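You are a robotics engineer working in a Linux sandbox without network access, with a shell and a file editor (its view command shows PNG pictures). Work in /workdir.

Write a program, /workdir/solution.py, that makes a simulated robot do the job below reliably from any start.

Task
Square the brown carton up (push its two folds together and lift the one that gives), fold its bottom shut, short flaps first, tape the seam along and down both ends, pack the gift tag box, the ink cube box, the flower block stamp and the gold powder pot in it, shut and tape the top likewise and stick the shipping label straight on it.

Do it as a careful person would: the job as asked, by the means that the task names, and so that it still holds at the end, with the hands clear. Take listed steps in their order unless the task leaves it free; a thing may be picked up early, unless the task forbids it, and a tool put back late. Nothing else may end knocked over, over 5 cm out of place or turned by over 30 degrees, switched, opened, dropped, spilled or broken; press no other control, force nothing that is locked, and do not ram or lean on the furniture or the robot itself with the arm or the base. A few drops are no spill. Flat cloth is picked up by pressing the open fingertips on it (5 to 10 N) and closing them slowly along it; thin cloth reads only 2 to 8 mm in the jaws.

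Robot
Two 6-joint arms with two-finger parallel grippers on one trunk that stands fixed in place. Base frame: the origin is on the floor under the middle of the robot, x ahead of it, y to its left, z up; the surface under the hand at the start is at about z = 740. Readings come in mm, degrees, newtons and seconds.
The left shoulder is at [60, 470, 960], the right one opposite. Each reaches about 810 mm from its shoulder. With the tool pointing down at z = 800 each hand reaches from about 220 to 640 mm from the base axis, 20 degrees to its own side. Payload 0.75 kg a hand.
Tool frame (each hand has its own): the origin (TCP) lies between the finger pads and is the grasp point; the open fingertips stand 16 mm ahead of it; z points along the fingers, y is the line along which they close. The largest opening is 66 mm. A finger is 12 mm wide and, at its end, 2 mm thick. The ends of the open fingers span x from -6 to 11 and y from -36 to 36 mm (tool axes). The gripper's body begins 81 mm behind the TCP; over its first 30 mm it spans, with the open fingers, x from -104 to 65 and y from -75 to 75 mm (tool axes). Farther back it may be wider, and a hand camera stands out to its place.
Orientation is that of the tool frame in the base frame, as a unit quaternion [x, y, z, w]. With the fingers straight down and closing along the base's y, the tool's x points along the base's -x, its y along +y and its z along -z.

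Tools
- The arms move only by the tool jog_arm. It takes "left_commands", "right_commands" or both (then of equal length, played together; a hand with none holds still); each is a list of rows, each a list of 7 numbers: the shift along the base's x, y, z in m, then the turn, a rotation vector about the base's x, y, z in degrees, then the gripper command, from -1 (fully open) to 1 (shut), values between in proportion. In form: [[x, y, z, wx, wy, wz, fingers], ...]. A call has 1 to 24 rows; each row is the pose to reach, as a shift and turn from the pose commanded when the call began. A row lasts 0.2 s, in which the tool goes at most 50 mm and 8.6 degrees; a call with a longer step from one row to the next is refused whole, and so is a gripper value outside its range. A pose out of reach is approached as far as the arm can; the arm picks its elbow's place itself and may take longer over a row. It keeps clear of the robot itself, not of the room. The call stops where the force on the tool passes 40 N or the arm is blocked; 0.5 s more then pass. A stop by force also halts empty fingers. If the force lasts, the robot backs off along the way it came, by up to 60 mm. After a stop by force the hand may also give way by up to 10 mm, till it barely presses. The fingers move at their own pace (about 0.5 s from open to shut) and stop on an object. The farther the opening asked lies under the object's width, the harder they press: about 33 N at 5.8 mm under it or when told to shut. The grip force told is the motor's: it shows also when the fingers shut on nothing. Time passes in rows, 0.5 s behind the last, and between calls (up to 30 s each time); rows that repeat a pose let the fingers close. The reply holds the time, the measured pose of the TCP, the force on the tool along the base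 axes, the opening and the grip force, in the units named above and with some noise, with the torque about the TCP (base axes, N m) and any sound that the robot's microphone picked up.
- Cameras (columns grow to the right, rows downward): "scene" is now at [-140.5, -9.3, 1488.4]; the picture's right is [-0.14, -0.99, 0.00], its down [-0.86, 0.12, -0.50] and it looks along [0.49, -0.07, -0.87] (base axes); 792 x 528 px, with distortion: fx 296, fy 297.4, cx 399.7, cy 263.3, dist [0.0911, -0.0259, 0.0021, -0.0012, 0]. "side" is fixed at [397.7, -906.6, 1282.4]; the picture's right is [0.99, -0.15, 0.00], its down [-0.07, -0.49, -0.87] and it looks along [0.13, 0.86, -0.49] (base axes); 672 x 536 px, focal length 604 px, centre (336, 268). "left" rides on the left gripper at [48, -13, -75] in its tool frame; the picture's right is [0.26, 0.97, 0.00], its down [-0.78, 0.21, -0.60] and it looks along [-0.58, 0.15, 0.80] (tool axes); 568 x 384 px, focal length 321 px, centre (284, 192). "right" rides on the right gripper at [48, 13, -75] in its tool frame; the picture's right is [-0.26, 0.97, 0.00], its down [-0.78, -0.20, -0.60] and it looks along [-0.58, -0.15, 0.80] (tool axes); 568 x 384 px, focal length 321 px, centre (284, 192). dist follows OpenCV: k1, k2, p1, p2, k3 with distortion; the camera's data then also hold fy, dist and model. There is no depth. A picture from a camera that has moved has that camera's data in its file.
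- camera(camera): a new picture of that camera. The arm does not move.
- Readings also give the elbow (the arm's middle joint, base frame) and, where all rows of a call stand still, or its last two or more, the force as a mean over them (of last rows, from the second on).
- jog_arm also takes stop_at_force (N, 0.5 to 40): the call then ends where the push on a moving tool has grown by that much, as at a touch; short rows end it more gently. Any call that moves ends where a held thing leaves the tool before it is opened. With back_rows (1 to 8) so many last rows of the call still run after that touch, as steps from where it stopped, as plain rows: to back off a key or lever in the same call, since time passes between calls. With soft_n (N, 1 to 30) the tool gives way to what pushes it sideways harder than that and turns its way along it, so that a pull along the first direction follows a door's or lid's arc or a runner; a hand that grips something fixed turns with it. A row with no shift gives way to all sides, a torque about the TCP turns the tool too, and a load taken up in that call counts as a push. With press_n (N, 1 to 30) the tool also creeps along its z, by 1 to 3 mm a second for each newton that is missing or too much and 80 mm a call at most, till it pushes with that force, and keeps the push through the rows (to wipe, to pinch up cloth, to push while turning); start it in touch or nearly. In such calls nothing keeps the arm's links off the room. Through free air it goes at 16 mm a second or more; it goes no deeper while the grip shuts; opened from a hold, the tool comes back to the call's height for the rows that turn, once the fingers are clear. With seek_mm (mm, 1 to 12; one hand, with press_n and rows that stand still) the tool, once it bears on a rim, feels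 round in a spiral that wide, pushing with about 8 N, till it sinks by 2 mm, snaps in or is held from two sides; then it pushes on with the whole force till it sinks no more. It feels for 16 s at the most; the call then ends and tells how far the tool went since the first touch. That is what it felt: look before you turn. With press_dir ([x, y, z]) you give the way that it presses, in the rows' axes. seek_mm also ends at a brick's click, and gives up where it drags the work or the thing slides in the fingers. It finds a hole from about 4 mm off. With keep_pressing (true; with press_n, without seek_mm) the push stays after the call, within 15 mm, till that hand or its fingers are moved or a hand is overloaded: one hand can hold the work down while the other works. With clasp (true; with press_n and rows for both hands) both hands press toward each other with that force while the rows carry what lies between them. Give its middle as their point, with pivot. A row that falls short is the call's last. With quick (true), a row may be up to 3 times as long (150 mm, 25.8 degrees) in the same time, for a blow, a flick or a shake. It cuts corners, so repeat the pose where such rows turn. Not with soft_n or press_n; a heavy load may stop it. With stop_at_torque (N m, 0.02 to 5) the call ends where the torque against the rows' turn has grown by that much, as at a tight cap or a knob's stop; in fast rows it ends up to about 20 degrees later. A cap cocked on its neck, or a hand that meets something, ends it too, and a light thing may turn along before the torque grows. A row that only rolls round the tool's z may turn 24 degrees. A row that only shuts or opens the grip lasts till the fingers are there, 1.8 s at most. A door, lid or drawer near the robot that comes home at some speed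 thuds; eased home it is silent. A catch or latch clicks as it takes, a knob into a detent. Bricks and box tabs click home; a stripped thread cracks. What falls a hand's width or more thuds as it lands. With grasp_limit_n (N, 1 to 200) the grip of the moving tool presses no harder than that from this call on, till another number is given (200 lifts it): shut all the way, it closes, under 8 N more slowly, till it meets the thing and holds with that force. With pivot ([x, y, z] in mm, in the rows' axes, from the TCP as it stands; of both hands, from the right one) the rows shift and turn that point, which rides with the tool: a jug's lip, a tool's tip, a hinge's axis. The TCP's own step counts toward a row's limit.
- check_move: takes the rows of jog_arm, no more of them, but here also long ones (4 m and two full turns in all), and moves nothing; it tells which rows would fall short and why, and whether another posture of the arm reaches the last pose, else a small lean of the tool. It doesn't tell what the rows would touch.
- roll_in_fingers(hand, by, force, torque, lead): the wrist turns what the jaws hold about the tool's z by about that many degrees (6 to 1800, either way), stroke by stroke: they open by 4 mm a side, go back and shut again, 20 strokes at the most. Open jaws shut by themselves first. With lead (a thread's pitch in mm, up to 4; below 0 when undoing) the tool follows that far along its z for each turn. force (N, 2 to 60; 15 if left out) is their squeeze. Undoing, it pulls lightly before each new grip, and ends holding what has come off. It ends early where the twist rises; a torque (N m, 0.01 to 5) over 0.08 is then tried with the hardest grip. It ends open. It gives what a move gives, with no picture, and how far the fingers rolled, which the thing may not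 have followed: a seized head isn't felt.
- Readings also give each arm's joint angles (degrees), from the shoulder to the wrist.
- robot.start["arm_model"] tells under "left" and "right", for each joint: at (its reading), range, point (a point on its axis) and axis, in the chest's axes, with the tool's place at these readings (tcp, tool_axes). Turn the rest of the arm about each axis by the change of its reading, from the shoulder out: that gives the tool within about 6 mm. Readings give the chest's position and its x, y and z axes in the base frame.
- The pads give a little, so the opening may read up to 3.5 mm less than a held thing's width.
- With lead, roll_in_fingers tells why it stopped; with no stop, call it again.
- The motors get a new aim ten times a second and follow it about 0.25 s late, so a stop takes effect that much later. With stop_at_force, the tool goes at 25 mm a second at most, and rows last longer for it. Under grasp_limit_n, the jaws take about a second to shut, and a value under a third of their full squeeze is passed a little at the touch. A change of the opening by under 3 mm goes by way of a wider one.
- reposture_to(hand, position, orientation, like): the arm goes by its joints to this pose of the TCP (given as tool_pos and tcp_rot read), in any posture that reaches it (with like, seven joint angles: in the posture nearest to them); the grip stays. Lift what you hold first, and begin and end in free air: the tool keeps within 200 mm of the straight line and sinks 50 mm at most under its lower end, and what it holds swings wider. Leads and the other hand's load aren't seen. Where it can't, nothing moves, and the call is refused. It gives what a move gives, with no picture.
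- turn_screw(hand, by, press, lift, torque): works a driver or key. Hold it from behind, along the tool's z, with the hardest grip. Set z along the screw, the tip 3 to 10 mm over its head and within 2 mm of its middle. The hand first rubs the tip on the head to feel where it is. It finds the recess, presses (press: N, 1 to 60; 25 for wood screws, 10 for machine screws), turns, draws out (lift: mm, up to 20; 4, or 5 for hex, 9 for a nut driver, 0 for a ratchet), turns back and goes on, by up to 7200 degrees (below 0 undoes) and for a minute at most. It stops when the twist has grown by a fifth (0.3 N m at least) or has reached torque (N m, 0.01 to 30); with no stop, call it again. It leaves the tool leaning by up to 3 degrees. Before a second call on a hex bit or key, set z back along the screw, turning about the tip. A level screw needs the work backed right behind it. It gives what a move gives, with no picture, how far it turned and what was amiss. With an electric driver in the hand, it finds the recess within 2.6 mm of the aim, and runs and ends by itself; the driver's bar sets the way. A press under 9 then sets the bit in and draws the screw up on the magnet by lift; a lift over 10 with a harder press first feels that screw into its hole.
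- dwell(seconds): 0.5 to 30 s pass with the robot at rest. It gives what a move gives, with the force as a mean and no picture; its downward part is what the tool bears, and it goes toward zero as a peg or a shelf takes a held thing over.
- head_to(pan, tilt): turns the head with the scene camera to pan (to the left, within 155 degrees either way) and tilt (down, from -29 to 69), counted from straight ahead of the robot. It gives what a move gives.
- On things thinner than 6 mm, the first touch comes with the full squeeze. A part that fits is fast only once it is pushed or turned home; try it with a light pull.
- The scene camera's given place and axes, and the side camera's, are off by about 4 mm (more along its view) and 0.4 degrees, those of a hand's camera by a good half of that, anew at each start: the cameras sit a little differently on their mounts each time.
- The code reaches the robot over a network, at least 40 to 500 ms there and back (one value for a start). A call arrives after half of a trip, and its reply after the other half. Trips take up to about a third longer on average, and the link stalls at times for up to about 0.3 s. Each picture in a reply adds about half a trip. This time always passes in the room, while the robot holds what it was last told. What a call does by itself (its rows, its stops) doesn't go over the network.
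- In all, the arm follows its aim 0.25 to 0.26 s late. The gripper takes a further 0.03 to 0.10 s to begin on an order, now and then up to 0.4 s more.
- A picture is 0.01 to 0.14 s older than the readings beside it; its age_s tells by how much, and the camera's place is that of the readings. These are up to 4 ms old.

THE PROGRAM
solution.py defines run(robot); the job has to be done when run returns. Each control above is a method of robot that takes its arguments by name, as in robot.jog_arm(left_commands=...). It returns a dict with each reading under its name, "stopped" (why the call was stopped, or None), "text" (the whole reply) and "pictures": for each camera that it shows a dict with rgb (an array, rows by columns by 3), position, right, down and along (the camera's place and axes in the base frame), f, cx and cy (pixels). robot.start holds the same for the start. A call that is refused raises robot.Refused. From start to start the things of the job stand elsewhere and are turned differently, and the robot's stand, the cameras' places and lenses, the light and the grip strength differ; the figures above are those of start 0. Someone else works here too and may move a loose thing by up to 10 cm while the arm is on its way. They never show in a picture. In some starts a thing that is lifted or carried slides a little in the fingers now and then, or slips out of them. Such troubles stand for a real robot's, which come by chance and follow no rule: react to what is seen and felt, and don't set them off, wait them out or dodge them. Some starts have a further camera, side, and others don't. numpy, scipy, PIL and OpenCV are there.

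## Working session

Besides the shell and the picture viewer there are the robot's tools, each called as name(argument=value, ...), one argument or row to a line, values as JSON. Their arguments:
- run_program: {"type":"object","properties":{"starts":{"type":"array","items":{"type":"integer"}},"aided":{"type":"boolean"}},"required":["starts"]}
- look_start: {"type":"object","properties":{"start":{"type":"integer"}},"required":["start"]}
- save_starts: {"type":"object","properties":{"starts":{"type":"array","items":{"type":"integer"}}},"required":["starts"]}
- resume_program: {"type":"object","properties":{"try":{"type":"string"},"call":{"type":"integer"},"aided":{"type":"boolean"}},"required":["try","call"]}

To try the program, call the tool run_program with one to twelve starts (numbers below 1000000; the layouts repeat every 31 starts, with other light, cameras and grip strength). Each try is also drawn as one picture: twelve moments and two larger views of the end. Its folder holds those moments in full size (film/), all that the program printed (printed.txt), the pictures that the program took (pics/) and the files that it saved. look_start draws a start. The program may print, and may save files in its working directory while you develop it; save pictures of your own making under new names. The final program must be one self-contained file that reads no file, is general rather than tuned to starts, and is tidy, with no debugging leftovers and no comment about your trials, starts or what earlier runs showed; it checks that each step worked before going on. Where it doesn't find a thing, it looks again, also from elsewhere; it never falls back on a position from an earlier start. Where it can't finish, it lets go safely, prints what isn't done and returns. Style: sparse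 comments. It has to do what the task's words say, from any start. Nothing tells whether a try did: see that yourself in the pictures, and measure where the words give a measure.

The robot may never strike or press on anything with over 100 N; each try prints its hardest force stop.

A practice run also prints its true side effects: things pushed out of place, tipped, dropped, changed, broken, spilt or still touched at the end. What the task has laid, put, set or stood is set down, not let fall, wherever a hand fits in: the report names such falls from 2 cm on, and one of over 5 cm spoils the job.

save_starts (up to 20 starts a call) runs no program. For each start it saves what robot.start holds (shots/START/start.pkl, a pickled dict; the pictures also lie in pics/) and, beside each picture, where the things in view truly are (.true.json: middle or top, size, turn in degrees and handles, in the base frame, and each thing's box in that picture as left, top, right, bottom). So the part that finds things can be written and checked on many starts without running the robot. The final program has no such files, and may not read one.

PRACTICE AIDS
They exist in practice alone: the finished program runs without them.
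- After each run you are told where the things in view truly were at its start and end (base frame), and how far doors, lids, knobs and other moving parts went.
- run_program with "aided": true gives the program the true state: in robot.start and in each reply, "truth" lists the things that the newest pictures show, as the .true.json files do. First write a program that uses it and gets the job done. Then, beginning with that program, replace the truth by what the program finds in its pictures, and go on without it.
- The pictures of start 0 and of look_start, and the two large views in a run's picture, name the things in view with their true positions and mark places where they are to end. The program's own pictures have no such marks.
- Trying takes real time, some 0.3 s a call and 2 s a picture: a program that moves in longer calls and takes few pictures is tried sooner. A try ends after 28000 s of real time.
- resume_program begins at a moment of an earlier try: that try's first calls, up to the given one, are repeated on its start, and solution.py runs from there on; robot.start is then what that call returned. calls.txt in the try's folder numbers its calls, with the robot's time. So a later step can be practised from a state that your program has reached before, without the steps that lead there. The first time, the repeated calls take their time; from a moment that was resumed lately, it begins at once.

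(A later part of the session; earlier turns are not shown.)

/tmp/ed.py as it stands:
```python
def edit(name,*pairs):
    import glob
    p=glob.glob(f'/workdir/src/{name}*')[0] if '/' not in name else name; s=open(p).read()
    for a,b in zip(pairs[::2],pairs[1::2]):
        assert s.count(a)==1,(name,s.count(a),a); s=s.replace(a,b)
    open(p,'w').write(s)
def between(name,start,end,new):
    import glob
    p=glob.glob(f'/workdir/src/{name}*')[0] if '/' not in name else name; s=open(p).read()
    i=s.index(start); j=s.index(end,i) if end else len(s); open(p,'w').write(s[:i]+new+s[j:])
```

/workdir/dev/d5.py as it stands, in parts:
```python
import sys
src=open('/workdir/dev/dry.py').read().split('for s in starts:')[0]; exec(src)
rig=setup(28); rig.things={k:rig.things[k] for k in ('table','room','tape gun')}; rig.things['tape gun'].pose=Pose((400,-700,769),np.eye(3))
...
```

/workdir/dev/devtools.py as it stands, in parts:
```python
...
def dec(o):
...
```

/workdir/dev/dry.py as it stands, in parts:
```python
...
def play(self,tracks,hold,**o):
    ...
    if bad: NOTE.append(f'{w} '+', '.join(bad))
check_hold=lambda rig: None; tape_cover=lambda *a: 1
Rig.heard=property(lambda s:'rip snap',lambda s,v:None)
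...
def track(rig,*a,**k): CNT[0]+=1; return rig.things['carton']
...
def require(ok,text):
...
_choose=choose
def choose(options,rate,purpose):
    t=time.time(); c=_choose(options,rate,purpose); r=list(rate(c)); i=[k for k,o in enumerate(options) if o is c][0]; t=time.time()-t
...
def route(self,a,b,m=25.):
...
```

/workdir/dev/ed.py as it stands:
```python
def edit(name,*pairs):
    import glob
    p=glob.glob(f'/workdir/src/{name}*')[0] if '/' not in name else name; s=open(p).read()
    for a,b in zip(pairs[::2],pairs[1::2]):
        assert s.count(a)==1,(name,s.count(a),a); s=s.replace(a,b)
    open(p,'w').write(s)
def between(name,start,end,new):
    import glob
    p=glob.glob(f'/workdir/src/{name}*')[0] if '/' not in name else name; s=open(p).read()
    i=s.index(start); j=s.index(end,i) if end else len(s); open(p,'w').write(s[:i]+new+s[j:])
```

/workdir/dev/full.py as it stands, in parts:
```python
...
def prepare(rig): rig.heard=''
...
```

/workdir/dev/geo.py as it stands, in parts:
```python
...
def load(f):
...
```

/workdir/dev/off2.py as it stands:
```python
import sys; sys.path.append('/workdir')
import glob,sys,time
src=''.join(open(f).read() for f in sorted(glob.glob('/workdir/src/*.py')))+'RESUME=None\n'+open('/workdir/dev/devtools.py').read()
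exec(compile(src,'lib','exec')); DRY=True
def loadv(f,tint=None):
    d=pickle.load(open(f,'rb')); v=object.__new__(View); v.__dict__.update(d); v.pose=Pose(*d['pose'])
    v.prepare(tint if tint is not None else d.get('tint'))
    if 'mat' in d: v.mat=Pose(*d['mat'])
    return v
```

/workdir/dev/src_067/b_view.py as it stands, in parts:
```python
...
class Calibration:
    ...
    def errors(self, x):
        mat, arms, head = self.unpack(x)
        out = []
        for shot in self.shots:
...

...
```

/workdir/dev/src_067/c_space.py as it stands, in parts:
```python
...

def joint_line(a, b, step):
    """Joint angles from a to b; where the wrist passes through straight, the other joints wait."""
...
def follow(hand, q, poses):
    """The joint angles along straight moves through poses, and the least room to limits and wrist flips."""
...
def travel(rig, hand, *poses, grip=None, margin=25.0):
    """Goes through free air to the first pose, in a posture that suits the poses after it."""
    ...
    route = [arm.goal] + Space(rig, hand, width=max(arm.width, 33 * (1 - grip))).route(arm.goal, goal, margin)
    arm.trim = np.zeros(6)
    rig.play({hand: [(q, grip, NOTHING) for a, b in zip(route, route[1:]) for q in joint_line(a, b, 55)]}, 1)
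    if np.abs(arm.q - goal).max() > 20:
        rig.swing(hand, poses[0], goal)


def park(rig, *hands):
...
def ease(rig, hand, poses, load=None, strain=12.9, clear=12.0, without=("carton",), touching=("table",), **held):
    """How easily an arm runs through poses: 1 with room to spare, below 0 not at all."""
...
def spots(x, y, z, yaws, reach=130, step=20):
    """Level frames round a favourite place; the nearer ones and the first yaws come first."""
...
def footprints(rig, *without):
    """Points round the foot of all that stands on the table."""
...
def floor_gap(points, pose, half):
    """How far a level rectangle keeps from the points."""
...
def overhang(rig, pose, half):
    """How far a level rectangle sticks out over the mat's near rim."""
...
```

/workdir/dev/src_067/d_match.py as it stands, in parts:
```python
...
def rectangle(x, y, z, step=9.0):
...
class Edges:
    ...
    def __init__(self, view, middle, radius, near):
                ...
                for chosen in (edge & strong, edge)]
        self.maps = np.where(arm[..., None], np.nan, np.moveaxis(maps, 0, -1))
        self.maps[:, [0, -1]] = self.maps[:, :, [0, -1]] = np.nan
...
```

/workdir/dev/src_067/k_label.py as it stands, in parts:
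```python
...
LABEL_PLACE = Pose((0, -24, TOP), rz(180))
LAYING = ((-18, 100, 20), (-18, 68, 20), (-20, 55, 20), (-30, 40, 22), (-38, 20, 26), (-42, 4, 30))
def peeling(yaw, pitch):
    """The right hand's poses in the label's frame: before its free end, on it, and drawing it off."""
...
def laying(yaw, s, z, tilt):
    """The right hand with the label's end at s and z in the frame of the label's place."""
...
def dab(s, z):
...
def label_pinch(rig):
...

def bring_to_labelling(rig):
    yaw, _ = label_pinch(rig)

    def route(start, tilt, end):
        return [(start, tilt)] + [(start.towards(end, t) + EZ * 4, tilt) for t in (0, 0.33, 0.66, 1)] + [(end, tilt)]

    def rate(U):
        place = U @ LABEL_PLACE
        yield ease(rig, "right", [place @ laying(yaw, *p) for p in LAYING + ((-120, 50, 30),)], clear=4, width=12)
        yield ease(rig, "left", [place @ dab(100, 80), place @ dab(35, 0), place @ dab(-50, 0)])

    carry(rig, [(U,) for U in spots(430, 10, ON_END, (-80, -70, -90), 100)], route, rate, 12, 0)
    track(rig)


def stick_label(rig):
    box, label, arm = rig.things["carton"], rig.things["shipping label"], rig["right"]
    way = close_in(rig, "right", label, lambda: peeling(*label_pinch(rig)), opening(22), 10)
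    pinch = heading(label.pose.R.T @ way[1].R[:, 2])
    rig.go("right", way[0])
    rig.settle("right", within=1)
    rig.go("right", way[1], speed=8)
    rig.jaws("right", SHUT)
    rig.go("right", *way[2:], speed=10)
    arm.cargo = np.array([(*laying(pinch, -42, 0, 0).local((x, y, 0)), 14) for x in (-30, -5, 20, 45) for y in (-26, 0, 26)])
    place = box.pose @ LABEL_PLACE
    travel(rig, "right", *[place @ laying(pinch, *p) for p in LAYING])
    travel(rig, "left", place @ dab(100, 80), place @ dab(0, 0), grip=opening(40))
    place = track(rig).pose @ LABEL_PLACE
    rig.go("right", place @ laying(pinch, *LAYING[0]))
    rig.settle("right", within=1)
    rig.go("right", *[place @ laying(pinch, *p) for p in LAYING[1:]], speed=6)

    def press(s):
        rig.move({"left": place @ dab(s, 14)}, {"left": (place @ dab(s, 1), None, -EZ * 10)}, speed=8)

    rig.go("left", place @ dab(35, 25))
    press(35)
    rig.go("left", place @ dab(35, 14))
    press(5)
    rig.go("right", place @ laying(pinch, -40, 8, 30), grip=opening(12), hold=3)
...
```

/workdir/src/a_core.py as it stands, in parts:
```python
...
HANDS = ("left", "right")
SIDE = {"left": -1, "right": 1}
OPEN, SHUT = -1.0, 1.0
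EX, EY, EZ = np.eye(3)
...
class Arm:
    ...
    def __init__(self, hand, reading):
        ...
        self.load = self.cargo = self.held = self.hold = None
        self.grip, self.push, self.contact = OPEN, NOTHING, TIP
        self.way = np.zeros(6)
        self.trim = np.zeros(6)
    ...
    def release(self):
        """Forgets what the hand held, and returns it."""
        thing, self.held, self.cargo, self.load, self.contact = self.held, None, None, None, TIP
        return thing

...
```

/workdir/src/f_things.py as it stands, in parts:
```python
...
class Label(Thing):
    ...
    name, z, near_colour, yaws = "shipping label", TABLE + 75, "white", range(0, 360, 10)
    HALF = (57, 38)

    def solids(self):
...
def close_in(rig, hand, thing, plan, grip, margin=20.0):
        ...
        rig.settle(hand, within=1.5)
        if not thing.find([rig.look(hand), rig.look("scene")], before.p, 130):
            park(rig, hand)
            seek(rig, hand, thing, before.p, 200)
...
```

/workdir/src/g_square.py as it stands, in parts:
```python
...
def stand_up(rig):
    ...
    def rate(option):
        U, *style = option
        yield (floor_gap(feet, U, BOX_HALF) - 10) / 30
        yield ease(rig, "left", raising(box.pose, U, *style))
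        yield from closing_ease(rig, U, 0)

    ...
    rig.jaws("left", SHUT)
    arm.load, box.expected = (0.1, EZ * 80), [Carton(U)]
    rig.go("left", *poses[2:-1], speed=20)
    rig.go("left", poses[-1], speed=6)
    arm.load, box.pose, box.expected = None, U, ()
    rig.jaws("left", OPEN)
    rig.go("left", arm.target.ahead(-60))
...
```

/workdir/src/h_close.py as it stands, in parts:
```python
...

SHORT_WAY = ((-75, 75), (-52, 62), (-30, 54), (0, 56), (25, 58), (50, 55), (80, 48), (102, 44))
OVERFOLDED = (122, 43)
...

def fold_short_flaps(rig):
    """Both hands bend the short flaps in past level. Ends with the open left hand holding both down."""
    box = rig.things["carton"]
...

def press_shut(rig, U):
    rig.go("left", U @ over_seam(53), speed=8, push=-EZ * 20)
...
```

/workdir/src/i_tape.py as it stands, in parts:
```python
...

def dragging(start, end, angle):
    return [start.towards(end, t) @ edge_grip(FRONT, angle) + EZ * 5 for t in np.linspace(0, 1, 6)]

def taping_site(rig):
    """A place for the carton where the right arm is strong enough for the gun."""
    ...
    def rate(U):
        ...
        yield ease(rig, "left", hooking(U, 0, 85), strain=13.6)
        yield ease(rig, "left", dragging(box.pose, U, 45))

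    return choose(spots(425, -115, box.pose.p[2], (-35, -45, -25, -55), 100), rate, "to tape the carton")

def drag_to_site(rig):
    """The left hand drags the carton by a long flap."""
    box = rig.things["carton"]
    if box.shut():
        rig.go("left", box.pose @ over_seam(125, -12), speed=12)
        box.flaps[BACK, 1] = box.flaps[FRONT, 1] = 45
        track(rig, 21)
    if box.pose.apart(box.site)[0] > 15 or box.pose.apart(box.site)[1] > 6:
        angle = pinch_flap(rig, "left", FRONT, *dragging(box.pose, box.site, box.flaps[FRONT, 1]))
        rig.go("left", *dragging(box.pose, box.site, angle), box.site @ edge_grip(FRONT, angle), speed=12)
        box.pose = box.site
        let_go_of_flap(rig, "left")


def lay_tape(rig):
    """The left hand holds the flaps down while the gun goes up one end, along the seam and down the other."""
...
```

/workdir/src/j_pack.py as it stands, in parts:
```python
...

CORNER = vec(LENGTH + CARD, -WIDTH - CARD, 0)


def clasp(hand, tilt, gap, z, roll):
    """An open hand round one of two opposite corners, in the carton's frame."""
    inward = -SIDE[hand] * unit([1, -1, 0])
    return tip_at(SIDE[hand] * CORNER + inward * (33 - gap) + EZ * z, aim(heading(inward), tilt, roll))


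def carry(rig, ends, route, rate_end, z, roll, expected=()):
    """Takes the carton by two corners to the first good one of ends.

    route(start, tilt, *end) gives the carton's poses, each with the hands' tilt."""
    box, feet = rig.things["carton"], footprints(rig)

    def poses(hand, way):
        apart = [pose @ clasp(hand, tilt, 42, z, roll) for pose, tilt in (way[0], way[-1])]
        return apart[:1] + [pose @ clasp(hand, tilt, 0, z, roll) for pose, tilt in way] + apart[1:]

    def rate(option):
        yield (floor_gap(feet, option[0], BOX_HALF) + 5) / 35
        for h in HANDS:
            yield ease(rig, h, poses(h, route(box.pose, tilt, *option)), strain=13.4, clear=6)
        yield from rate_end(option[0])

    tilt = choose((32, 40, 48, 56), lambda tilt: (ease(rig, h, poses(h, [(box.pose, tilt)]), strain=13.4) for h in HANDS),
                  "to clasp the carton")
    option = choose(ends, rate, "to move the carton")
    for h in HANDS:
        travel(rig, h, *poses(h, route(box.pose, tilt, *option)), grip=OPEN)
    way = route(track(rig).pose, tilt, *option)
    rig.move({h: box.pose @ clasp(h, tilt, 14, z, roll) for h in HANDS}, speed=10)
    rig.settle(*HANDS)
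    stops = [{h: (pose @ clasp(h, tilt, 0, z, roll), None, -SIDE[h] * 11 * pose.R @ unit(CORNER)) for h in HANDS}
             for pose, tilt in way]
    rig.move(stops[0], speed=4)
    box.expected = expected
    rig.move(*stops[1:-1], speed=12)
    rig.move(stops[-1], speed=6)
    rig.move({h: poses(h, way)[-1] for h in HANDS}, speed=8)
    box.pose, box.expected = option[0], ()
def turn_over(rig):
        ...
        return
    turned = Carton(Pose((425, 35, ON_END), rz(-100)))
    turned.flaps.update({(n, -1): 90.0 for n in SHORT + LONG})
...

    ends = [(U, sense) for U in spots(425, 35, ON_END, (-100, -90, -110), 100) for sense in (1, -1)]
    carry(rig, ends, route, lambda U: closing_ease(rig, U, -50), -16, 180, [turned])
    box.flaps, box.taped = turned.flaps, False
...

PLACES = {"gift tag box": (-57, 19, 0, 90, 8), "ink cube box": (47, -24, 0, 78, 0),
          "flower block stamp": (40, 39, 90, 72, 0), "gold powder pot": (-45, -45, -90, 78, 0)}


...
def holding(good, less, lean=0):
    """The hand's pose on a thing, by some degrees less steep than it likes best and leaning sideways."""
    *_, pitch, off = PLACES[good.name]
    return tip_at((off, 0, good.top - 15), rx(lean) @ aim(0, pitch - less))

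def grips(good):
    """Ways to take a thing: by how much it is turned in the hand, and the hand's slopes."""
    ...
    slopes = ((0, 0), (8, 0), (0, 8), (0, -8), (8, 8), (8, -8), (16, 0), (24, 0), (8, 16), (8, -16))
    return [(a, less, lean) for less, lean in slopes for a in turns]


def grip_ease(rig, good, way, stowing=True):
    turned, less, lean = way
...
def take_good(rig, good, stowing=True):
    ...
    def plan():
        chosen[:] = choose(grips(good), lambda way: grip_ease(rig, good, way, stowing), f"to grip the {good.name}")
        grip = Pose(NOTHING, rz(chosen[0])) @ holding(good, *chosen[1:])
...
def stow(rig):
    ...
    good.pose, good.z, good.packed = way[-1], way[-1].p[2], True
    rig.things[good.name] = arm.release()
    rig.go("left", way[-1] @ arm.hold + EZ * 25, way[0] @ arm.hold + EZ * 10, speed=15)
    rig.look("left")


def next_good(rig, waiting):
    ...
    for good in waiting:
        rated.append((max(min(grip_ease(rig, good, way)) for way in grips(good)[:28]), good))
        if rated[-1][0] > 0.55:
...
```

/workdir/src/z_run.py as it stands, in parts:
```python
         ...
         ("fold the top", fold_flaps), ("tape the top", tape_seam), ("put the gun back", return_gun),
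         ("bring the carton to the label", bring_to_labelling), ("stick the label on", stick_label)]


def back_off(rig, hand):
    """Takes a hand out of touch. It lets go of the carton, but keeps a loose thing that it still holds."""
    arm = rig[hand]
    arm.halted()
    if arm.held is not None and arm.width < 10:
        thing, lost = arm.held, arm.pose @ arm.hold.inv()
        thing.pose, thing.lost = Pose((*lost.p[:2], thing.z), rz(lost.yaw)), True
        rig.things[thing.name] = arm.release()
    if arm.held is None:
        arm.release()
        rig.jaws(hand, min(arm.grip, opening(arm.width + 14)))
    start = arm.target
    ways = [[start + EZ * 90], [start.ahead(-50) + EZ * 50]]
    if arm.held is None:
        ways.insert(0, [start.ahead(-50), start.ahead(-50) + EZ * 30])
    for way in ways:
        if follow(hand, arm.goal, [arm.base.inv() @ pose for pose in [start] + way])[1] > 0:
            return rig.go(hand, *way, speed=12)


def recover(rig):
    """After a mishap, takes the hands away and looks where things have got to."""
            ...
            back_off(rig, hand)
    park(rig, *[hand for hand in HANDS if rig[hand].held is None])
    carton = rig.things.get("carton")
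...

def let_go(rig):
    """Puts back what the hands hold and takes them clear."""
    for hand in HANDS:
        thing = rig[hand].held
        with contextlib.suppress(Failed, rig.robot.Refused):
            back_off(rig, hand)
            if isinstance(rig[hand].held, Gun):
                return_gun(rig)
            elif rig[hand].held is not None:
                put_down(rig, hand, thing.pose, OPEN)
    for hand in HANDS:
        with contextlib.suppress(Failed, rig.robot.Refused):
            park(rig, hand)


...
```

View /workdir/v/a.png

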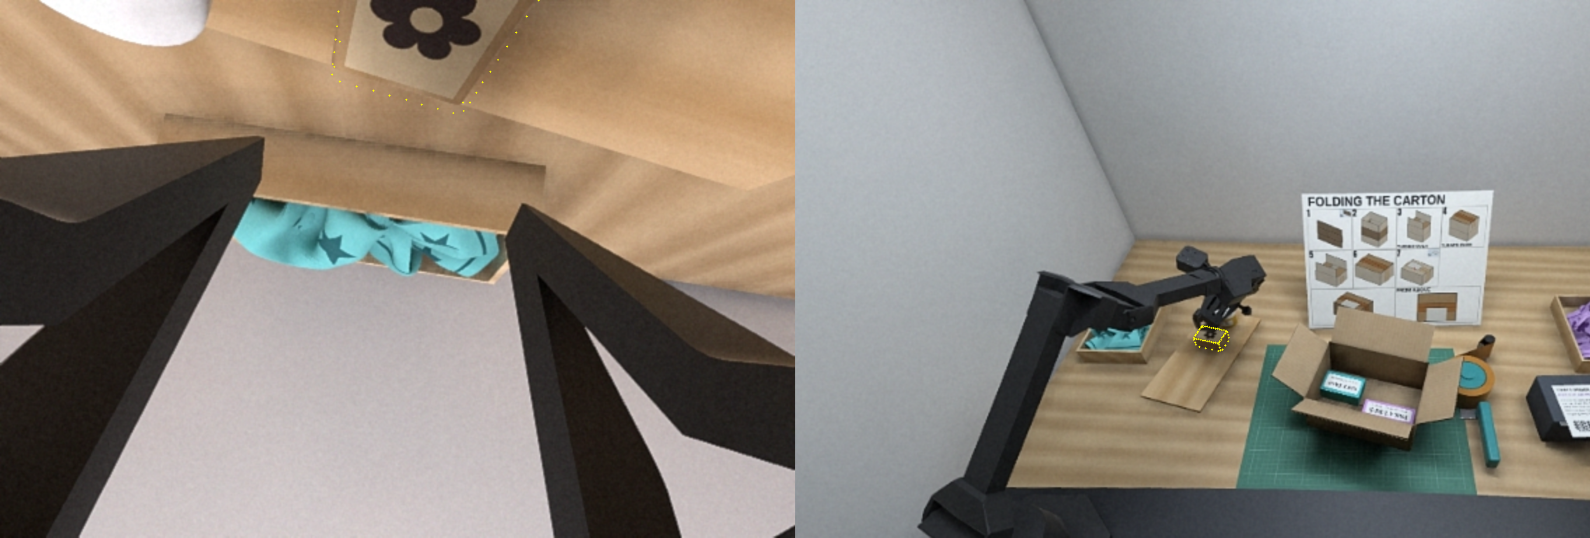

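```bash
cd /workdir/dev; cp -r ../src src_069; cat > /tmp/e.py <<'E'
from ed import *
# flips
between('c_','def joint_line(','    out = []','''def joint_line(a, b, step, straight=0.0):
    """Joint angles from a to b. The wrist passes through straight in one row, while the other joints wait."""
    corners = [a, b]
    if a[4] * b[4] < 0:
        middle = a + (b - a) * a[4] / (a[4] - b[4])
        corners[1:1] = [middle + np.eye(6)[4] * (straight + bend * np.sign(a[4])) for bend in (11.8, 3.9, -3.9, -11.8)]
''')
edit('c_','''    arm.trim = np.zeros(6)
    rig.play({hand: [(q, grip, NOTHING) for a, b in zip(route, route[1:]) for q in joint_line(a, b, 55)]}, 1)
    if np.abs(arm.q - goal).max() > 20:
        rig.swing(hand, poses[0], goal)
''','''    arm.trim, straight = np.zeros(6), arm.offset[4]
    rows = np.concatenate([joint_line(a, b, 55, straight) for a, b in zip(route, route[1:])])
    for leg in np.split(rows, np.flatnonzero(np.diff(rows[:-2, 4] > straight)) + 3):
        rig.play({hand: [(q, grip, NOTHING) for q in leg]}, 1)
        if np.abs(arm.q - leg[-1])[[3, 5]].max() > 60:
            rig.swing(hand, arm.place(leg[-1]), leg[-1])
''','''def choose(options''','''def easiest(rig, hand, way, styles):
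    """The rating and the style of the first way that is easy for an arm, else of the easiest."""
    rated = []
    for style in styles:
        rated.append((ease(rig, hand, way(style)), style))
        if rated[-1][0] > 0.7:
            break
    return max(rated, key=lambda pair: pair[0])


def choose(options''')
edit('d_','np.moveaxis(maps, 0, -1))','np.minimum(np.moveaxis(maps, 0, -1), 1000))')
edit('f_','''        if not thing.find([rig.look(hand), rig.look("scene")], before.p, 130):
''','''        views = [rig.look(hand), rig.look("scene")]
        if not any(thing.find(some, before.p, 130) for some in (views, views[:1], views[1:])):
''')
edit('g_','''        yield (floor_gap(feet, U, BOX_HALF) - 10) / 30
''','''        yield (floor_gap(feet, U, BOX_HALF) - 10) / 30
        yield (95 - overhang(rig, U, BOX_HALF)) / 50
''','closing_ease(rig, U, 0)','closing_ease(rig, U, 0)')
between('h_','SHORT_WAY =','def press_shut','''SHORT_WAY = ((-75, 75), (-52, 62), (-30, 54), (0, 56), (25, 58), (50, 55), (80, 48), (102, 44), (122, 43))


def on_short(hand, yaw, angle, r):
    """A hand's tips on the outside of the short flap at its own end, in the carton's frame."""
    return tip_at(Carton.hinge((SIDE[hand], 0), angle)(r, 0, 8), aim(yaw, max(30, angle - 72)))


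def bending(U, hand, yaw, start):
    """From before a short flap that stands at start until it is bent in past level."""
    poses = [U @ on_short(hand, yaw, *p) for p in SHORT_WAY if p[0] > start - 31]
    return [poses[0].ahead(-20)] + poses


def over_shorts(pitch, x, z):
    """The open left hand between the long flaps, with a finger for each short one."""
    return tip_at((x, 0, z), aim(90, pitch))


def edge_grip(n, slant, angle):
    """A pinch on a long flap's side edge: the back one's by the right hand, the front one's by the left."""
    hinge, inward = Carton.hinge(n, angle), -n[1] * EX
    z = inward * cos(slant) - hinge.R[:, 0] * sin(slant)
    return Pose(hinge(52, 0, CARD / 2) - inward * 90, frame(z, np.cross(hinge.R[:, 0], inward)))


def over_seam(z, y=0.0):
    """The open left hand with a finger for each long flap."""
    return tip_at((-45, y, z), aim(0, 45))


def folding(U, n, slant, start, end):
    return [U @ edge_grip(n, slant, a) for a in np.linspace(start, end, int(abs(end - start) / 16) + 2)]


def dragging(start, end, slant, angle):
    return [start.towards(end, t) @ edge_grip(FRONT, slant, angle) + EZ * 5 for t in np.linspace(0, 1, 6)]


def approach(poses):
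    return [poses[0].ahead(-45)] + poses


def bending_yaw(rig, U, hand, start):
    return easiest(rig, hand, lambda yaw: bending(U, hand, yaw, start), (8, -4, -16) if hand == "left" else (175, 187, 199))


def holding_pitch(rig, U, front):
    return easiest(rig, "left", lambda pitch: [U @ over_shorts(pitch, *p) for p in ((-28, 132), (-22, 75), (0, 37))],
                   (90, 80, 70) if front < -30 else (90, 82))


def folding_slant(rig, U, n, start):
    return easiest(rig, HANDS[n == BACK], lambda slant: approach(folding(U, n, slant, start, 72)), (20, 5, -8))


def dragging_slant(rig, start, end, angle):
    return easiest(rig, "left", lambda slant: approach(dragging(start, end, slant, angle)), (20, 5, -8))


def closing_ease(rig, U, start):
    over_handle = rig.things["tape gun"].pose(rectangle(55, 77, 0)[:, 0] - EX * 15)
    yield (floor_gap(over_handle, U, BOX_HALF) + 5) / 15
    for hand, n in (("right", BACK), ("left", FRONT)):
        yield folding_slant(rig, U, n, start)[0] / 0.7
        yield bending_yaw(rig, U, hand, start)[0] / 0.7
    yield holding_pitch(rig, U, start)[0] / 0.7
    yield ease(rig, "left", [U @ over_seam(125, -20), U @ over_seam(53)])


def pinch_flap(rig, n, slant, *further):
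    """Takes a long flap by its side edge; further are the hand's later poses. Returns the flap's angle."""
    box, hand = rig.things["carton"], HANDS[n == BACK]
    for _ in range(3):
        grip = box.pose @ edge_grip(n, slant, box.flaps[n, 1])
        travel(rig, hand, *approach([grip]), *further, grip=opening(40), margin=15)
        track(rig, 15)
        seen = box.pose @ edge_grip(n, slant, box.flaps[n, 1])
        if grip.apart(seen)[0] < 20:
            rig.go(hand, seen.ahead(-35), seen, speed=12)
            rig.jaws(hand, SHUT)
            return box.flaps[n, 1]
    raise Failed("a long flap could not be pinched")


def let_go_of_flap(rig, hand):
    rig.jaws(hand, opening(16))
    rig.go(hand, rig[hand].target.ahead(-55), speed=12)


def drag(rig, site):
    """The left hand drags the carton by its front flap."""
    box = rig.things["carton"]
    _, slant = dragging_slant(rig, box.pose, site, box.flaps[FRONT, 1])
    angle = pinch_flap(rig, FRONT, slant, *dragging(box.pose, site, slant, box.flaps[FRONT, 1]))
    rig.go("left", *dragging(box.pose, site, slant, angle), site @ edge_grip(FRONT, slant, angle), speed=12)
    box.pose = site
    let_go_of_flap(rig, "left")


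def make_room_to_fold(rig):
    box, feet = rig.things["carton"], footprints(rig)
    start = min(box.flaps[FRONT, 1], box.flaps[BACK, 1])

    def rate(U):
        yield floor_gap(feet, U, BOX_HALF) / 25
        yield (100 - overhang(rig, U, BOX_HALF)) / 50
        yield dragging_slant(rig, box.pose, U, box.flaps[FRONT, 1])[0] / 0.7
        yield from closing_ease(rig, U, start)

    if min(closing_ease(rig, box.pose, start)) < 0.1:
        drag(rig, choose(spots(415, 30, box.pose.p[2], (-100, -90, -110), 80), rate, "to fold the flaps"))
        track(rig, 15)


def fold_short_flaps(rig):
    """Both hands bend the short flaps in past level. Ends with the open left hand holding both down."""
    box = rig.things["carton"]
    start = min(box.flaps[LEFT, 1], box.flaps[RIGHT, 1], 50) - 9
    yaws = {h: bending_yaw(rig, box.pose, h, start)[1] for h in HANDS}
    for h in HANDS:
        travel(rig, h, *bending(box.pose, h, yaws[h], start), grip=SHUT, margin=15)
    U = track(rig, 15).pose
    *way, bent = [dict(zip(HANDS, pair)) for pair in zip(*[bending(U, h, yaws[h], start)[1:] for h in HANDS])]
    rig.move(*way, speed=10)
    rig.move({h: (bent[h], None, -EZ * 5) for h in HANDS}, speed=6, spin=4)
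    rig.call("dwell", seconds=10)
    rig.move(way[-1], speed=8)
    box.shear, box.locked = 0, True
    eased = {h: U @ on_short(h, yaws[h], 60, 49) for h in HANDS}
    rig.go("left", eased["left"], eased["left"].ahead(-60), speed=15)
    box.flaps[LEFT, 1], box.flaps[RIGHT, 1] = 60, 93
    _, pitch = holding_pitch(rig, U, box.flaps[FRONT, 1])

    def down(*way, speed):
        rig.go("left", *[box.pose @ over_shorts(pitch, *p) for p in way], speed=speed)

    travel(rig, "left", U @ over_shorts(pitch, -28, 132), U @ over_shorts(pitch, 0, 37), grip=OPEN, margin=12)
    track(rig, 15)
    down((-28, 120), speed=25)
    rig.settle("left", within=1)
    down((-28, 100), (-22, 75), (-10, 54), speed=8)
    box.flaps[LEFT, 1] = 85
    track(rig)
    down((0, 50), speed=5)
    rig.settle("left", within=1.5)
    down((0, 37), speed=5)
    rig.go("right", eased["right"], eased["right"].ahead(-80), speed=15)
    box.flaps[LEFT, 1] = box.flaps[RIGHT, 1] = 93


def fold_long_flaps(rig):
    """The back flap takes the short ones over from the left hand. Ends with that hand pressing all four shut."""
    box, right = rig.things["carton"], rig["right"]
    back, front = (folding_slant(rig, box.pose, n, box.flaps[n, 1])[1] for n in (BACK, FRONT))
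    angle = pinch_flap(rig, BACK, back, *folding(box.pose, BACK, back, box.flaps[BACK, 1], 70))
    U = box.pose
    rig.go("right", *folding(U, BACK, back, angle, 42), speed=8, push=-EZ * 3)
    require(right.pose.apart(right.target)[0] < 12, "a short flap is in the back flap's way")
    box.flaps[BACK, 1] = 42
    rig.go("left", rig["left"].target + U.R @ vec(0, -8, 35), speed=12)
    later = folding(U, FRONT, front, box.flaps[FRONT, 1], 72)
    travel(rig, "left", *approach(later), grip=opening(40), margin=15)
    rig.go("right", *folding(U, BACK, back, 42, 70), speed=8, push=-EZ * 4)
    box.flaps[BACK, 1], box.flaps[LEFT, 1], box.flaps[RIGHT, 1] = 70, 90, 90

    angle = pinch_flap(rig, FRONT, front, *later)
    U = box.pose
    rig.go("left", *folding(U, FRONT, front, angle, 72), speed=8, push=-EZ * 3)
    rig.call("dwell", seconds=6)
    rig.go("left", *folding(U, FRONT, front, 72, 42), speed=8)
    let_go_of_flap(rig, "left")
    box.flaps[FRONT, 1] = 30
    travel(rig, "left", U @ over_seam(128, -24), U @ over_seam(53), grip=OPEN, margin=15)
    U = track(rig, 15).pose
    rig.go("left", U @ over_seam(118, -24))
    rig.go("left", *[U @ over_seam(*p) for p in ((98, -16), (85, -4), (70, 3))], speed=8, push=-EZ * 5)
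    let_go_of_flap(rig, "right")
    press_shut(rig, U)


''')
edit('h_','''        fold_short_flaps(rig)
''','''        make_room_to_fold(rig)
        fold_short_flaps(rig)
''')
between('i_','def dragging(','def taping_site','')
edit('i_','''        yield ease(rig, "left", dragging(box.pose, U, 45))
''','''        yield dragging_slant(rig, box.pose, U, 45)[0] / 0.7
''')
between('i_','def drag_to_site','def lay_tape','''def drag_to_site(rig):
    box = rig.things["carton"]
    if box.shut():
        rig.go("left", box.pose @ over_seam(125, -12), speed=12)
        box.flaps[BACK, 1] = box.flaps[FRONT, 1] = 45
        track(rig, 21)
    far, angle = box.pose.apart(box.site)
    if far > 15 or angle > 6:
        drag(rig, box.site)


''')
E
python3 /tmp/e.py; sed -n '/^def survey_pose/,$p' ../src/b_view.py | head -60
```

```text
def survey_pose(hand, spot, yaw, pitch, roll, distance):
    """The tool pose whose camera sees spot between the fingers; angles as for the right hand."""
    s = SIDE[hand]
    R = aim(s * yaw, pitch, s * roll)
    return Pose(spot - R @ (unit([-0.4, -0.1 * s, 0.9]) * distance + vec(48, 13 * s, -75)), R)


SURVEY = [((-130, -170), 20, 95, 0, 330), ((-130, -170), 50, 80, 100, 300), ((130, -170), 30, 80, -90, 310),
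          ((-110, 150), 65, 55, 150, 330), ((130, -170), 80, 30, 160, 300), ((-130, -170), 100, 55, 80, 280),
          ((-130, -170), 0, 60, -110, 290), ((130, 150), 45, 60, 0, 380), ((130, -170), 40, 75, 20, 300),
          ((-130, -170), 60, 60, -150, 300)]


def calibrate(rig):
    rig.move({h: rest_pose(h) for h in HANDS}, speed=45)
    for pan, tilt in ((2, 50), (-10, 45), (15, 55)):
        rig.call("head_to", pan=pan, tilt=tilt)
        scene = rig.look("scene")
        rig.mat = find_mat(scene)
        if rig.mat is not None:
            fit = Calibration(rig, scene, rig.mat)
            if fit.add(scene):
                break
    else:
        raise Failed("the cutting mat was not found")
    for hand in HANDS:
        for (x, y), *angles in SURVEY:
            pose = survey_pose(hand, rig.mat(x, SIDE[hand] * y, 0), *angles)
            if fit.count(hand) < 7 and inverse(hand, rig[hand].base.inv() @ pose) is not None:
                rig.swing(hand, pose)
                fit.add(rig.look(hand))
        rig.swing(hand, rest_pose(hand))
        if fit.count(hand) < 3:
            raise Failed(f"the {hand} arm could not be calibrated")
    return fit
```

```bash
cd /workdir/dev; cat > /tmp/e.py <<'E'
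from ed import *
edit('a_','''        self.grip, self.push, self.contact = OPEN, NOTHING, TIP
''','''        self.grip, self.push, self.contact, self.pinching = OPEN, NOTHING, TIP, False
''','''        thing, self.held, self.cargo, self.load, self.contact = self.held, None, None, None, TIP
''','''        thing, self.held, self.cargo, self.load = self.held, None, None, None
        self.contact, self.pinching = TIP, False
''')
edit('h_','''            rig.jaws(hand, SHUT)
''','''            rig.jaws(hand, SHUT)
            rig[hand].pinching = True
''','''    rig.go(hand, rig[hand].target.ahead(-55), speed=12)
''','''    rig.go(hand, rig[hand].target.ahead(-55), speed=12)
    rig[hand].release()
''')
edit('g_','arm.load, box.expected = (0.1, EZ * 80), [Carton(U)]','arm.load, arm.pinching, box.expected = (0.1, EZ * 80), True, [Carton(U)]',
'''    arm.load, box.pose, box.expected = None, U, ()
''','''    arm.release()
    box.pose, box.expected = U, ()
''')
between('j_','CORNER =','    turned = Carton','''CORNER = vec(LENGTH + CARD, -WIDTH - CARD, 0)
TILTS = (32, 40, 48, 56)


def clasp(hand, tilt, gap, z, roll, skew):
    """An open hand round one of two opposite corners, in the carton's frame. The right one may come askew."""
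    side, a = (0, 135 - skew) if hand == "right" else (180, 135)
    tips = CORNER - 33 * vec(sin(a), cos(a), 0) - gap * vec(cos(a), sin(a), 0)
    return Pose(EZ * z, rz(side)) @ tip_at(tips, aim(a, tilt, roll))


def clasp_ease(rig, U, tilt, *manner):
    return (ease(rig, h, [U @ clasp(h, tilt, gap, *manner) for gap in (42, 0)], strain=13.4) for h in HANDS)


def carry(rig, ends, route, rate_end, manners, expected=()):
    """Takes the carton by two corners to the first good one of ends.

    route(start, tilt, *end) gives the carton's poses, each with the hands' tilt."""
    box, feet = rig.things["carton"], footprints(rig)

    def poses(hand, way):
        apart = [pose @ clasp(hand, tilt, 42, *manner) for pose, tilt in (way[0], way[-1])]
        return apart[:1] + [pose @ clasp(hand, tilt, 0, *manner) for pose, tilt in way] + apart[1:]

    def rate(option):
        yield (floor_gap(feet, option[0], BOX_HALF) + 5) / 35
        yield (100 - overhang(rig, option[0], BOX_HALF)) / 50
        for h in HANDS:
            yield ease(rig, h, poses(h, route(box.pose, tilt, *option)), strain=13.4, clear=6)
        yield from rate_end(option[0])

    tilt, *manner = choose([(tilt, *manner) for manner in manners for tilt in TILTS],
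                           lambda way: (2 * r for r in clasp_ease(rig, box.pose, *way)), "to clasp the carton")
    option = choose(ends, rate, "to move the carton")
    for h in HANDS:
        travel(rig, h, *poses(h, route(box.pose, tilt, *option)), grip=OPEN)
    way = route(track(rig).pose, tilt, *option)
    rig.move({h: box.pose @ clasp(h, tilt, 14, *manner) for h in HANDS}, speed=10)
    rig.settle(*HANDS)
    stops = [{h: (pose @ clasp(h, tilt, 0, *manner), None, -SIDE[h] * 11 * pose.R @ unit(CORNER)) for h in HANDS}
             for pose, tilt in way]
    rig.move(stops[0], speed=4)
    box.expected = expected
    rig.move(*stops[1:-1], speed=12)
    rig.move(stops[-1], speed=6)
    rig.move({h: poses(h, way)[-1] for h in HANDS}, speed=8)
    box.pose, box.expected = option[0], ()


def shift(rig, ends, rate_end):
    """Carries the carton just over the table."""
    def route(start, tilt, end):
        return [(start, tilt)] + [(start.towards(end, t) + EZ * 4, tilt) for t in (0, 0.33, 0.66, 1)] + [(end, tilt)]

    carry(rig, [(U,) for U in ends], route, rate_end, [(12, 0, skew) for skew in (0, 12, 22)])
    track(rig)


def turn_over(rig):
    """Turns the carton about its diagonal and sets it on its taped bottom."""
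    box, axle, manner = rig.things["carton"], Pose(-EZ * 16, rz(heading(CORNER))), (-16, 180, 0)
    if not box.taped:
        return
    if max(min(clasp_ease(rig, box.pose, tilt, *manner)) for tilt in TILTS) < 0.25:
        shift(rig, spots(440, 60, ON_FLAPS, (-50, -65, -35), 80), lambda U: clasp_ease(rig, U, TILTS[0], *manner))
''')
edit('j_','spots(425, 35, ON_END, (-100, -90, -110), 100)','spots(410, 25, ON_END, (-102, -92, -110), 100)',
'closing_ease(rig, U, -50), -16, 180, [turned])','closing_ease(rig, U, -50), [manner], [turned])',
'''PLACES = {"gift tag box": (-57, 19, 0, 90, 8), "ink cube box": (47, -24, 0, 78, 0),
          "flower block stamp": (40, 39, 90, 72, 0), "gold powder pot": (-45, -45, -90, 78, 0)}
''','''# x, y and yaw in the carton; the hand's best pitch, how much less still clears the rim, and its offset.
PLACES = {"gift tag box": (-57, 19, 0, 90, 16, 8), "ink cube box": (47, -24, 0, 78, 8, 0),
          "flower block stamp": (40, 39, 90, 72, 8, 0), "gold powder pot": (-45, -45, -90, 78, 16, 0)}
''','*_, pitch, off = PLACES','*_, pitch, _, off = PLACES',
'''def grips(good):''','def grips(good, stowing):',
'''for less, lean in slopes for a in turns]''','''for less, lean in slopes for a in turns if not stowing or less <= PLACES[good.name][4]]''',
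'def grip_ease(rig, good, way, stowing=True)','def grip_ease(rig, good, way, stowing)',
'choose(grips(good), lambda','choose(grips(good, stowing), lambda',
'max(min(grip_ease(rig, good, way)) for way in grips(good)[:28])','max(min(grip_ease(rig, good, way, True)) for way in grips(good, True)[:28])',
'''    rig.look("left")
''','')
between('k_','def bring_to_labelling',None,'''def bring_to_labelling(rig):
    yaw, _ = label_pinch(rig)

    def rate(U):
        place = U @ LABEL_PLACE
        yield ease(rig, "right", [place @ laying(yaw, *p) for p in LAYING + ((-120, 50, 30),)], clear=4, width=12)
        yield ease(rig, "left", [place @ dab(100, 80), place @ dab(35, 0), place @ dab(-50, 0)])

    shift(rig, spots(430, 10, ON_END, (-80, -70, -90), 100), rate)


def peel_label(rig):
    label, arm = rig.things["shipping label"], rig["right"]
    way = close_in(rig, "right", label, lambda: peeling(*label_pinch(rig)), opening(22), 10)
    label.pinch = heading(label.pose.R.T @ way[1].R[:, 2])
    rig.go("right", way[0])
    rig.settle("right", within=1)
    rig.go("right", way[1], speed=8)
    rig.jaws("right", SHUT)
    rig.go("right", *way[2:], speed=10)
    hand = laying(label.pinch, -42, 0, 0)
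    arm.cargo = np.array([(*hand.local((x, y, 0)), 14) for x in (-30, -5, 20, 45) for y in (-26, 0, 26)])
    travel(rig, "right", *[rig.things["carton"].pose @ LABEL_PLACE @ laying(label.pinch, *p) for p in LAYING])
    if label.refine([rig.look("scene")], label.pose, 10, 5)[1] > 0.6:
        arm.release()
        raise Failed("the label stayed on its feeder")


def press_label(rig, place, *spots_along):
    for s in spots_along:
        rig.go("left", place @ dab(s, 16), speed=12)
        rig.go("left", place @ dab(s, 1), push=-EZ * 10, speed=8)
        rig.go("left", place @ dab(s, 16), speed=8)


def stick_label(rig):
    """The right hand lowers the label's far end on to the carton, and the left presses it on from there."""
    box, label, arm = rig.things["carton"], rig.things["shipping label"], rig["right"]
    place = box.pose @ LABEL_PLACE
    travel(rig, "left", place @ dab(100, 80), place @ dab(0, 0), grip=opening(40))
    place = track(rig).pose @ LABEL_PLACE
    if arm.cargo is not None:
        travel(rig, "right", *[place @ laying(label.pinch, *p) for p in LAYING])
        rig.settle("right", within=1)
        rig.go("right", *[place @ laying(label.pinch, *p) for p in LAYING[1:]], speed=6)
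        arm.release()
    rig.go("left", place @ dab(35, 25))
    press_label(rig, place, 35, 5)
    if arm.grip == SHUT:
        rig.go("left", place @ dab(5, 1), push=-EZ * 10, speed=8)
        rig.go("right", place @ laying(label.pinch, -40, 8, 30), grip=opening(12), hold=3)
        rig.go("right", place @ laying(label.pinch, -75, 8, 30), speed=4)
        rig.go("right", place @ laying(label.pinch, -120, 50, 30))
        rig.go("left", place @ dab(5, 16), speed=8)
    press_label(rig, place, -25, -47)
    rig.go("left", place @ dab(60, 110))
    park(rig, *HANDS)
    place = track(rig).pose @ LABEL_PLACE
    found, quality = label.refine([rig.look("scene")], place, 25, 15)
    require(quality > 0.4 and found.apart(place)[1] < 8, "the label does not lie straight on the carton")


''')
edit('k_','''    press_label(rig, place, 35, 5)
''','''    press_label(rig, place, 35)
''','''        rig.go("left", place @ dab(5, 1), push''','''        rig.go("left", place @ dab(5, 16), speed=12)
        rig.go("left", place @ dab(5, 1), push''')
edit('f_','''    HALF = (57, 38)
''','''    HALF, pinch = (57, 38), 0.0
''')
between('z_','def back_off','def recover','''def back_off(rig, hand):
    """Takes a hand out of touch. It lets go of the carton, but keeps a loose thing that it still holds."""
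    arm = rig[hand]
    arm.halted()
    if arm.held is not None and arm.width < 10:
        thing, lost = arm.held, arm.pose @ arm.hold.inv()
        thing.pose, thing.lost = Pose((*lost.p[:2], thing.z), rz(lost.yaw)), True
        rig.things[thing.name] = arm.release()
    start = arm.target
    ways = [[start + EZ * 90], [start.ahead(-50) + EZ * 50]]
    if arm.cargo is None:
        ways.insert(0, [start.ahead(-50) + EZ * (0 if arm.pinching else 25), start.ahead(-50) + EZ * 40])
        grip = opening(50) if arm.pinching else min(arm.grip, opening(arm.width + 14))
        arm.release()
        rig.jaws(hand, grip)
    for way in ways:
        if follow(hand, arm.goal, [arm.base.inv() @ pose for pose in [start] + way])[1] > 0:
            return rig.go(hand, *way, speed=12)


''')
edit('z_','if rig[hand].held is None])','if rig[hand].cargo is None])','("stick the label on", stick_label)]','("peel the label off", peel_label),\n         ("stick it on", stick_label)]')
between('z_','def let_go','def run','''def let_go(rig):
    """Puts back what the hands hold and takes them clear."""
    for hand in HANDS * 2:
        with contextlib.suppress(Failed, rig.robot.Refused):
            back_off(rig, hand)
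            if isinstance(rig[hand].held, Gun):
                return_gun(rig)
            elif rig[hand].held is not None:
                put_down(rig, hand, rig[hand].held.pose, OPEN)
            park(rig, hand)
            rig.jaws(hand, OPEN)


''')
E
python3 /tmp/e.py; cat > d10.py <<'E'
import os; exec(open('/workdir/dev/tt.py').read())
def lv(f):
    d=pickle.load(open(f,'rb')); v=object.__new__(View); v.__dict__.update(d); v.pose=Pose(*d['pose']); v.prepare(d['tint']); return v
ims=[]
for s in (0,39,87,61,45,114):
    D=f'/workdir/runs/069_start{s}/'; rig=dec(json.load(open(D+'ck_13.json'))['state'])['rig']; fs=sorted(glob.glob(D+'v*_scene.pkl'))
    L=rig.things['shipping label']; place=rig.things['carton'].pose@LABEL_PLACE
    p,q=L.refine([lv(fs[-1])],place,25,15)
    print(s,'on box',round(q,2),np.round(p.apart(place),1),'feeder',[round(L.refine([lv(f)],L.pose,10,5)[1],2) for f in fs[-5:]], 'box before',round(L.refine([lv(fs[-3])],place,25,15)[1],2))
    ims.append(lv(fs[-2]).rgb[200:500,350:750,::-1])
cv2.imwrite('/workdir/v/a.png',np.vstack([np.hstack(ims[:3]),np.hstack(ims[3:])]))
E
python3 d10.py; cat tc.py | head -20
```

```text
0 on box 0.7 [8.2 1.4] feeder [np.float64(0.8), np.float64(0.46), np.float64(0.73), np.float64(0.02), np.float64(0.02)] box before 0.0
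39 on box 0.88 [2.7 1.4] feeder [np.float64(0.84), np.float64(0.38), np.float64(0.81), np.float64(0.0), np.float64(0.03)] box before 0.0
87 on box 0.88 [3.8 0. ] feeder [np.float64(0.79), np.float64(0.43), np.float64(0.79), np.float64(0.02), np.float64(0.03)] box before 0.0
61 on box 0.85 [2.5 0. ] feeder [np.float64(0.71), np.float64(0.48), np.float64(0.65), np.float64(0.03), np.float64(0.02)] box before 0.0
45 on box 0.92 [1.4 0. ] feeder [np.float64(0.88), np.float64(0.36), np.float64(0.87), np.float64(0.03), np.float64(0.03)] box before 0.0
114 on box 0.84 [3.5 0. ] feeder [np.float64(0.81), np.float64(0.77), np.float64(0.8), np.float64(0.0), np.float64(0.0)] box before 0.0
exec(open('/workdir/dev/off2.py').read())
import mont
def truecarton(T):
    DEV.truth=T; B=truebox(); flip=rx(180) if B.R[2,2]<-0.7 else np.eye(3)
    box=Carton(Pose(B.p,B.R@flip),0)
    for (n,end) in box.flaps:
        m=flip@vec(*n,end); k=f"{NAMES[round(m[0]),round(m[1])]} {'bottom' if m[2]>0 else 'top'} flap"
        box.flaps[n,end]=T[k]['now'] if k in T else (90. if (end<0 and B.p[2]<800) or (end>0 and n[0] and B.R[2,2]**2>.5) else 0.)
    return box
def draw(v,box,col=(0,255,255),im=None,z=2):
    if im is None: im=cv2.resize(v.rgb[:,:,::-1],None,fx=z,fy=z,interpolation=cv2.INTER_CUBIC)
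    pl=box.plates()
    for k,(p,h) in pl.items():
        W=p(rectangle(h[0],h[1],0,4))[:,0]; W=W[~hidden(W,box.pose.local(v.pose.p),[b for kk,b in pl.items() if kk!=k])]
        for u in (v.project(box.pose(W))+.5)*z: cv2.circle(im,tuple(u.astype(int)),0,col,-1)
    return im
def crop(v,im,p,r=170,z=2):
    c=(v.project(p)*z).astype(int); return im[max(c[1]-r,0):c[1]+r,max(c[0]-r,0):c[0]+r]

def cases(runs):
```

View /workdir/v/a.png

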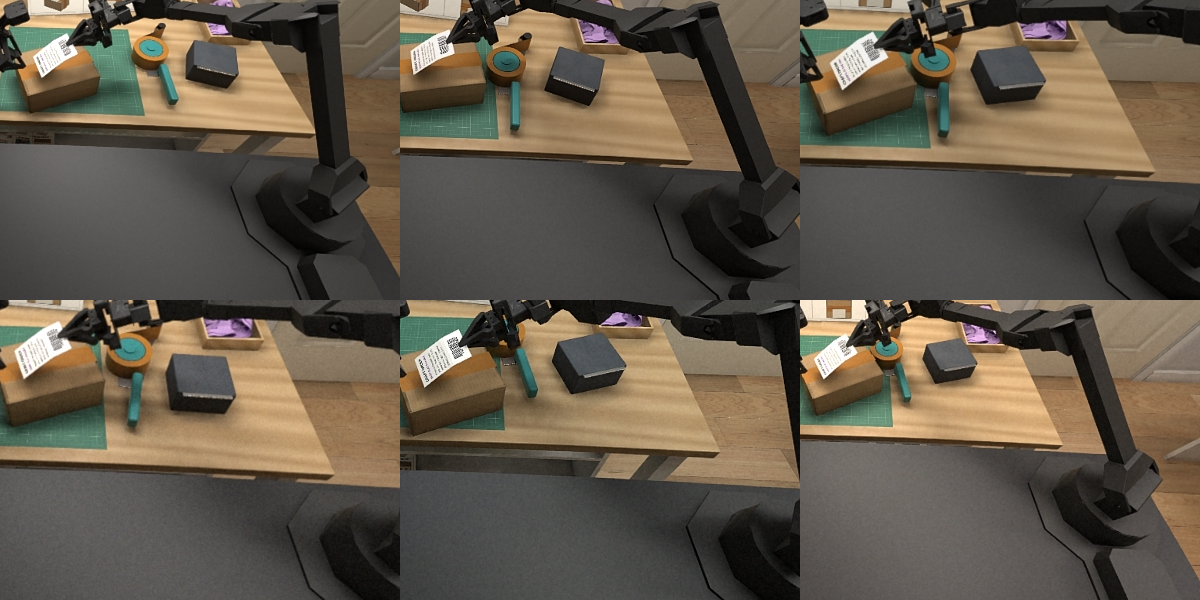

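```bash
cd /workdir/dev; python3 - <<'E'
from ed import *
edit('k_','label.pose, 10, 5)[1] > 0.6','label.pose, 10, 5)[1] > 0.35')
edit('/workdir/dev/dry.py','check_hold=lambda','Label.refine=lambda s,v,p,r,w:(p,r>10)\ncheck_hold=lambda')
E
cd ..; (python3 dev/dry.py $(seq 0 2 30) > /tmp/d0.txt 2>&1 &  python3 dev/dry.py $(seq 1 2 29) > /tmp/d1.txt 2>&1; wait); cat /tmp/d0.txt /tmp/d1.txt | cut -c1-170
```

```text
0 mat [500. -36.] F [510.  61.] -95 [367, 2929] 7s
2 mat [556. -32.] F [491.  62.] -102 [166, 1389] 6s
    FAILED spread the flaps: the left arm does not reach [491.  16. 953.] ['spread_flaps:2224', 'travel:914', 'require:32']
4 mat [456. -28.] F [511.2  86.3] -104 [392, 3125] 9s
6 mat [452. 112.] F [440. 225.] -90 [391, 3168] 13s
8 mat [444. 116.] F [437. 188.] -83 [390, 3166] 12s
    to square the carton #25 [1.0, 1.0, 1.0, 0.7, 0.6, 1.0, 1.0, 1.0]
    to grip the ink cube box #12 [0.6, 0.4, 1.0]
10 mat [400.   8.] F [373.1  81.1] -85 [394, 3189] 13s
12 mat [396.  16.] F [353. 133.] -103 [390, 3149] 14s
    to take the label #16 [0.2]
    peel_label:2394 r:room -7
fake gun
14 mat [500. 116.] F [461. 254.] -74 [396, 3218] 14s
16 mat [500.  12.] F [503. 143.] -108 [393, 3188] 9s
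18 mat [512. -40.] F [476.  60.] -84 [388, 3131] 9s
    to square the carton #8 [0.7, 0.8, 1.0, 0.5, 0.9, 1.0, 1.0, 1.0]
    lift_fold:1659 l:room -0
20 mat [496.  68.] F [496. 186.] -115 [394, 3180] 16s
22 mat [448.  12.] F [440. 125.] -90 [392, 3124] 20s
    to move the carton #2 [1.0, 1.0, 0.9, 0.9, 1.0, 1.0, 1.0, 1.0, 1.0, 1.0, 1.0]
24 mat [496. -32.] F [476.  99.] -102 [389, 3103] 8s
26 mat [400. -24.] F [312.5  56.9] -16 [405, 3294] 9s
28 mat [452.  64.] F [443. 176.] -101 [397, 3201] 18s
30 mat [440. 116.] F [550. 157.] 178 [405, 3299] 14s
1 mat [496. -28.] F [486.  75.] -84 [388, 3127] 9s
    to square the carton #7 [0.6, 0.8, 1.0, 0.5, 0.5, 1.0, 1.0, 1.0]
    lift_fold:1649 r:tape gun -3
    lift_fold:1653 r:tape gun -0
    lift_fold:1659 l:room -0
3 mat [408.  16.] F [453.  85.] -179 [409, 3347] 14s
    ease_creases:1631 r:tape gun -2
5 mat [400.  64.] F [414. 180.] -122 [394, 3167] 18s
7 mat [508. -32.] F [506.2  83.3] -109 [403, 3194] 9s
    to grip the flower block stamp #12 [0.6, 1.0, 1.0]
9 mat [444.  12.] F [403.6 114.9] -75 [391, 3176] 12s
11 mat [452.  20.] F [452. 138.] -91 [392, 3165] 10s
13 mat [448.  12.] F [451. 120.] -88 [390, 3163] 11s
    ease_creases:1631 r:tape gun -2
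15 mat [500.  24.] F [468. 118.] -86 [380, 3045] 11s
17 mat [396.  60.] F [351. 160.] -79 [391, 3121] 20s
19 mat [460. 116.] F [506.1 222.9] -101 [397, 3229] 13s
    to square the carton #25 [1.0, 1.0, 1.0, 0.7, 0.6, 1.0, 1.0, 1.0]
21 mat [448. 112.] F [400. 215.] -108 [390, 3160] 15s
23 mat [396.  68.] F [427. 197.] -90 [392, 3157] 12s
    to take the label #17 [0.2]
    peel_label:2388 r:room -2
    peel_label:2390 r:room -2
25 mat [448.  64.] F [386. 119.] -25 [404, 3282] 24s
27 mat [512. 120.] F [447. 225.] -81 [390, 3129] 11s
    to square the carton #25 [0.5, 1.0, 1.0, 0.7, 0.5, 1.0, 1.0, 1.0]
29 mat [500. -36.] F [487.  61.] -85 [370, 2950] 7s
```

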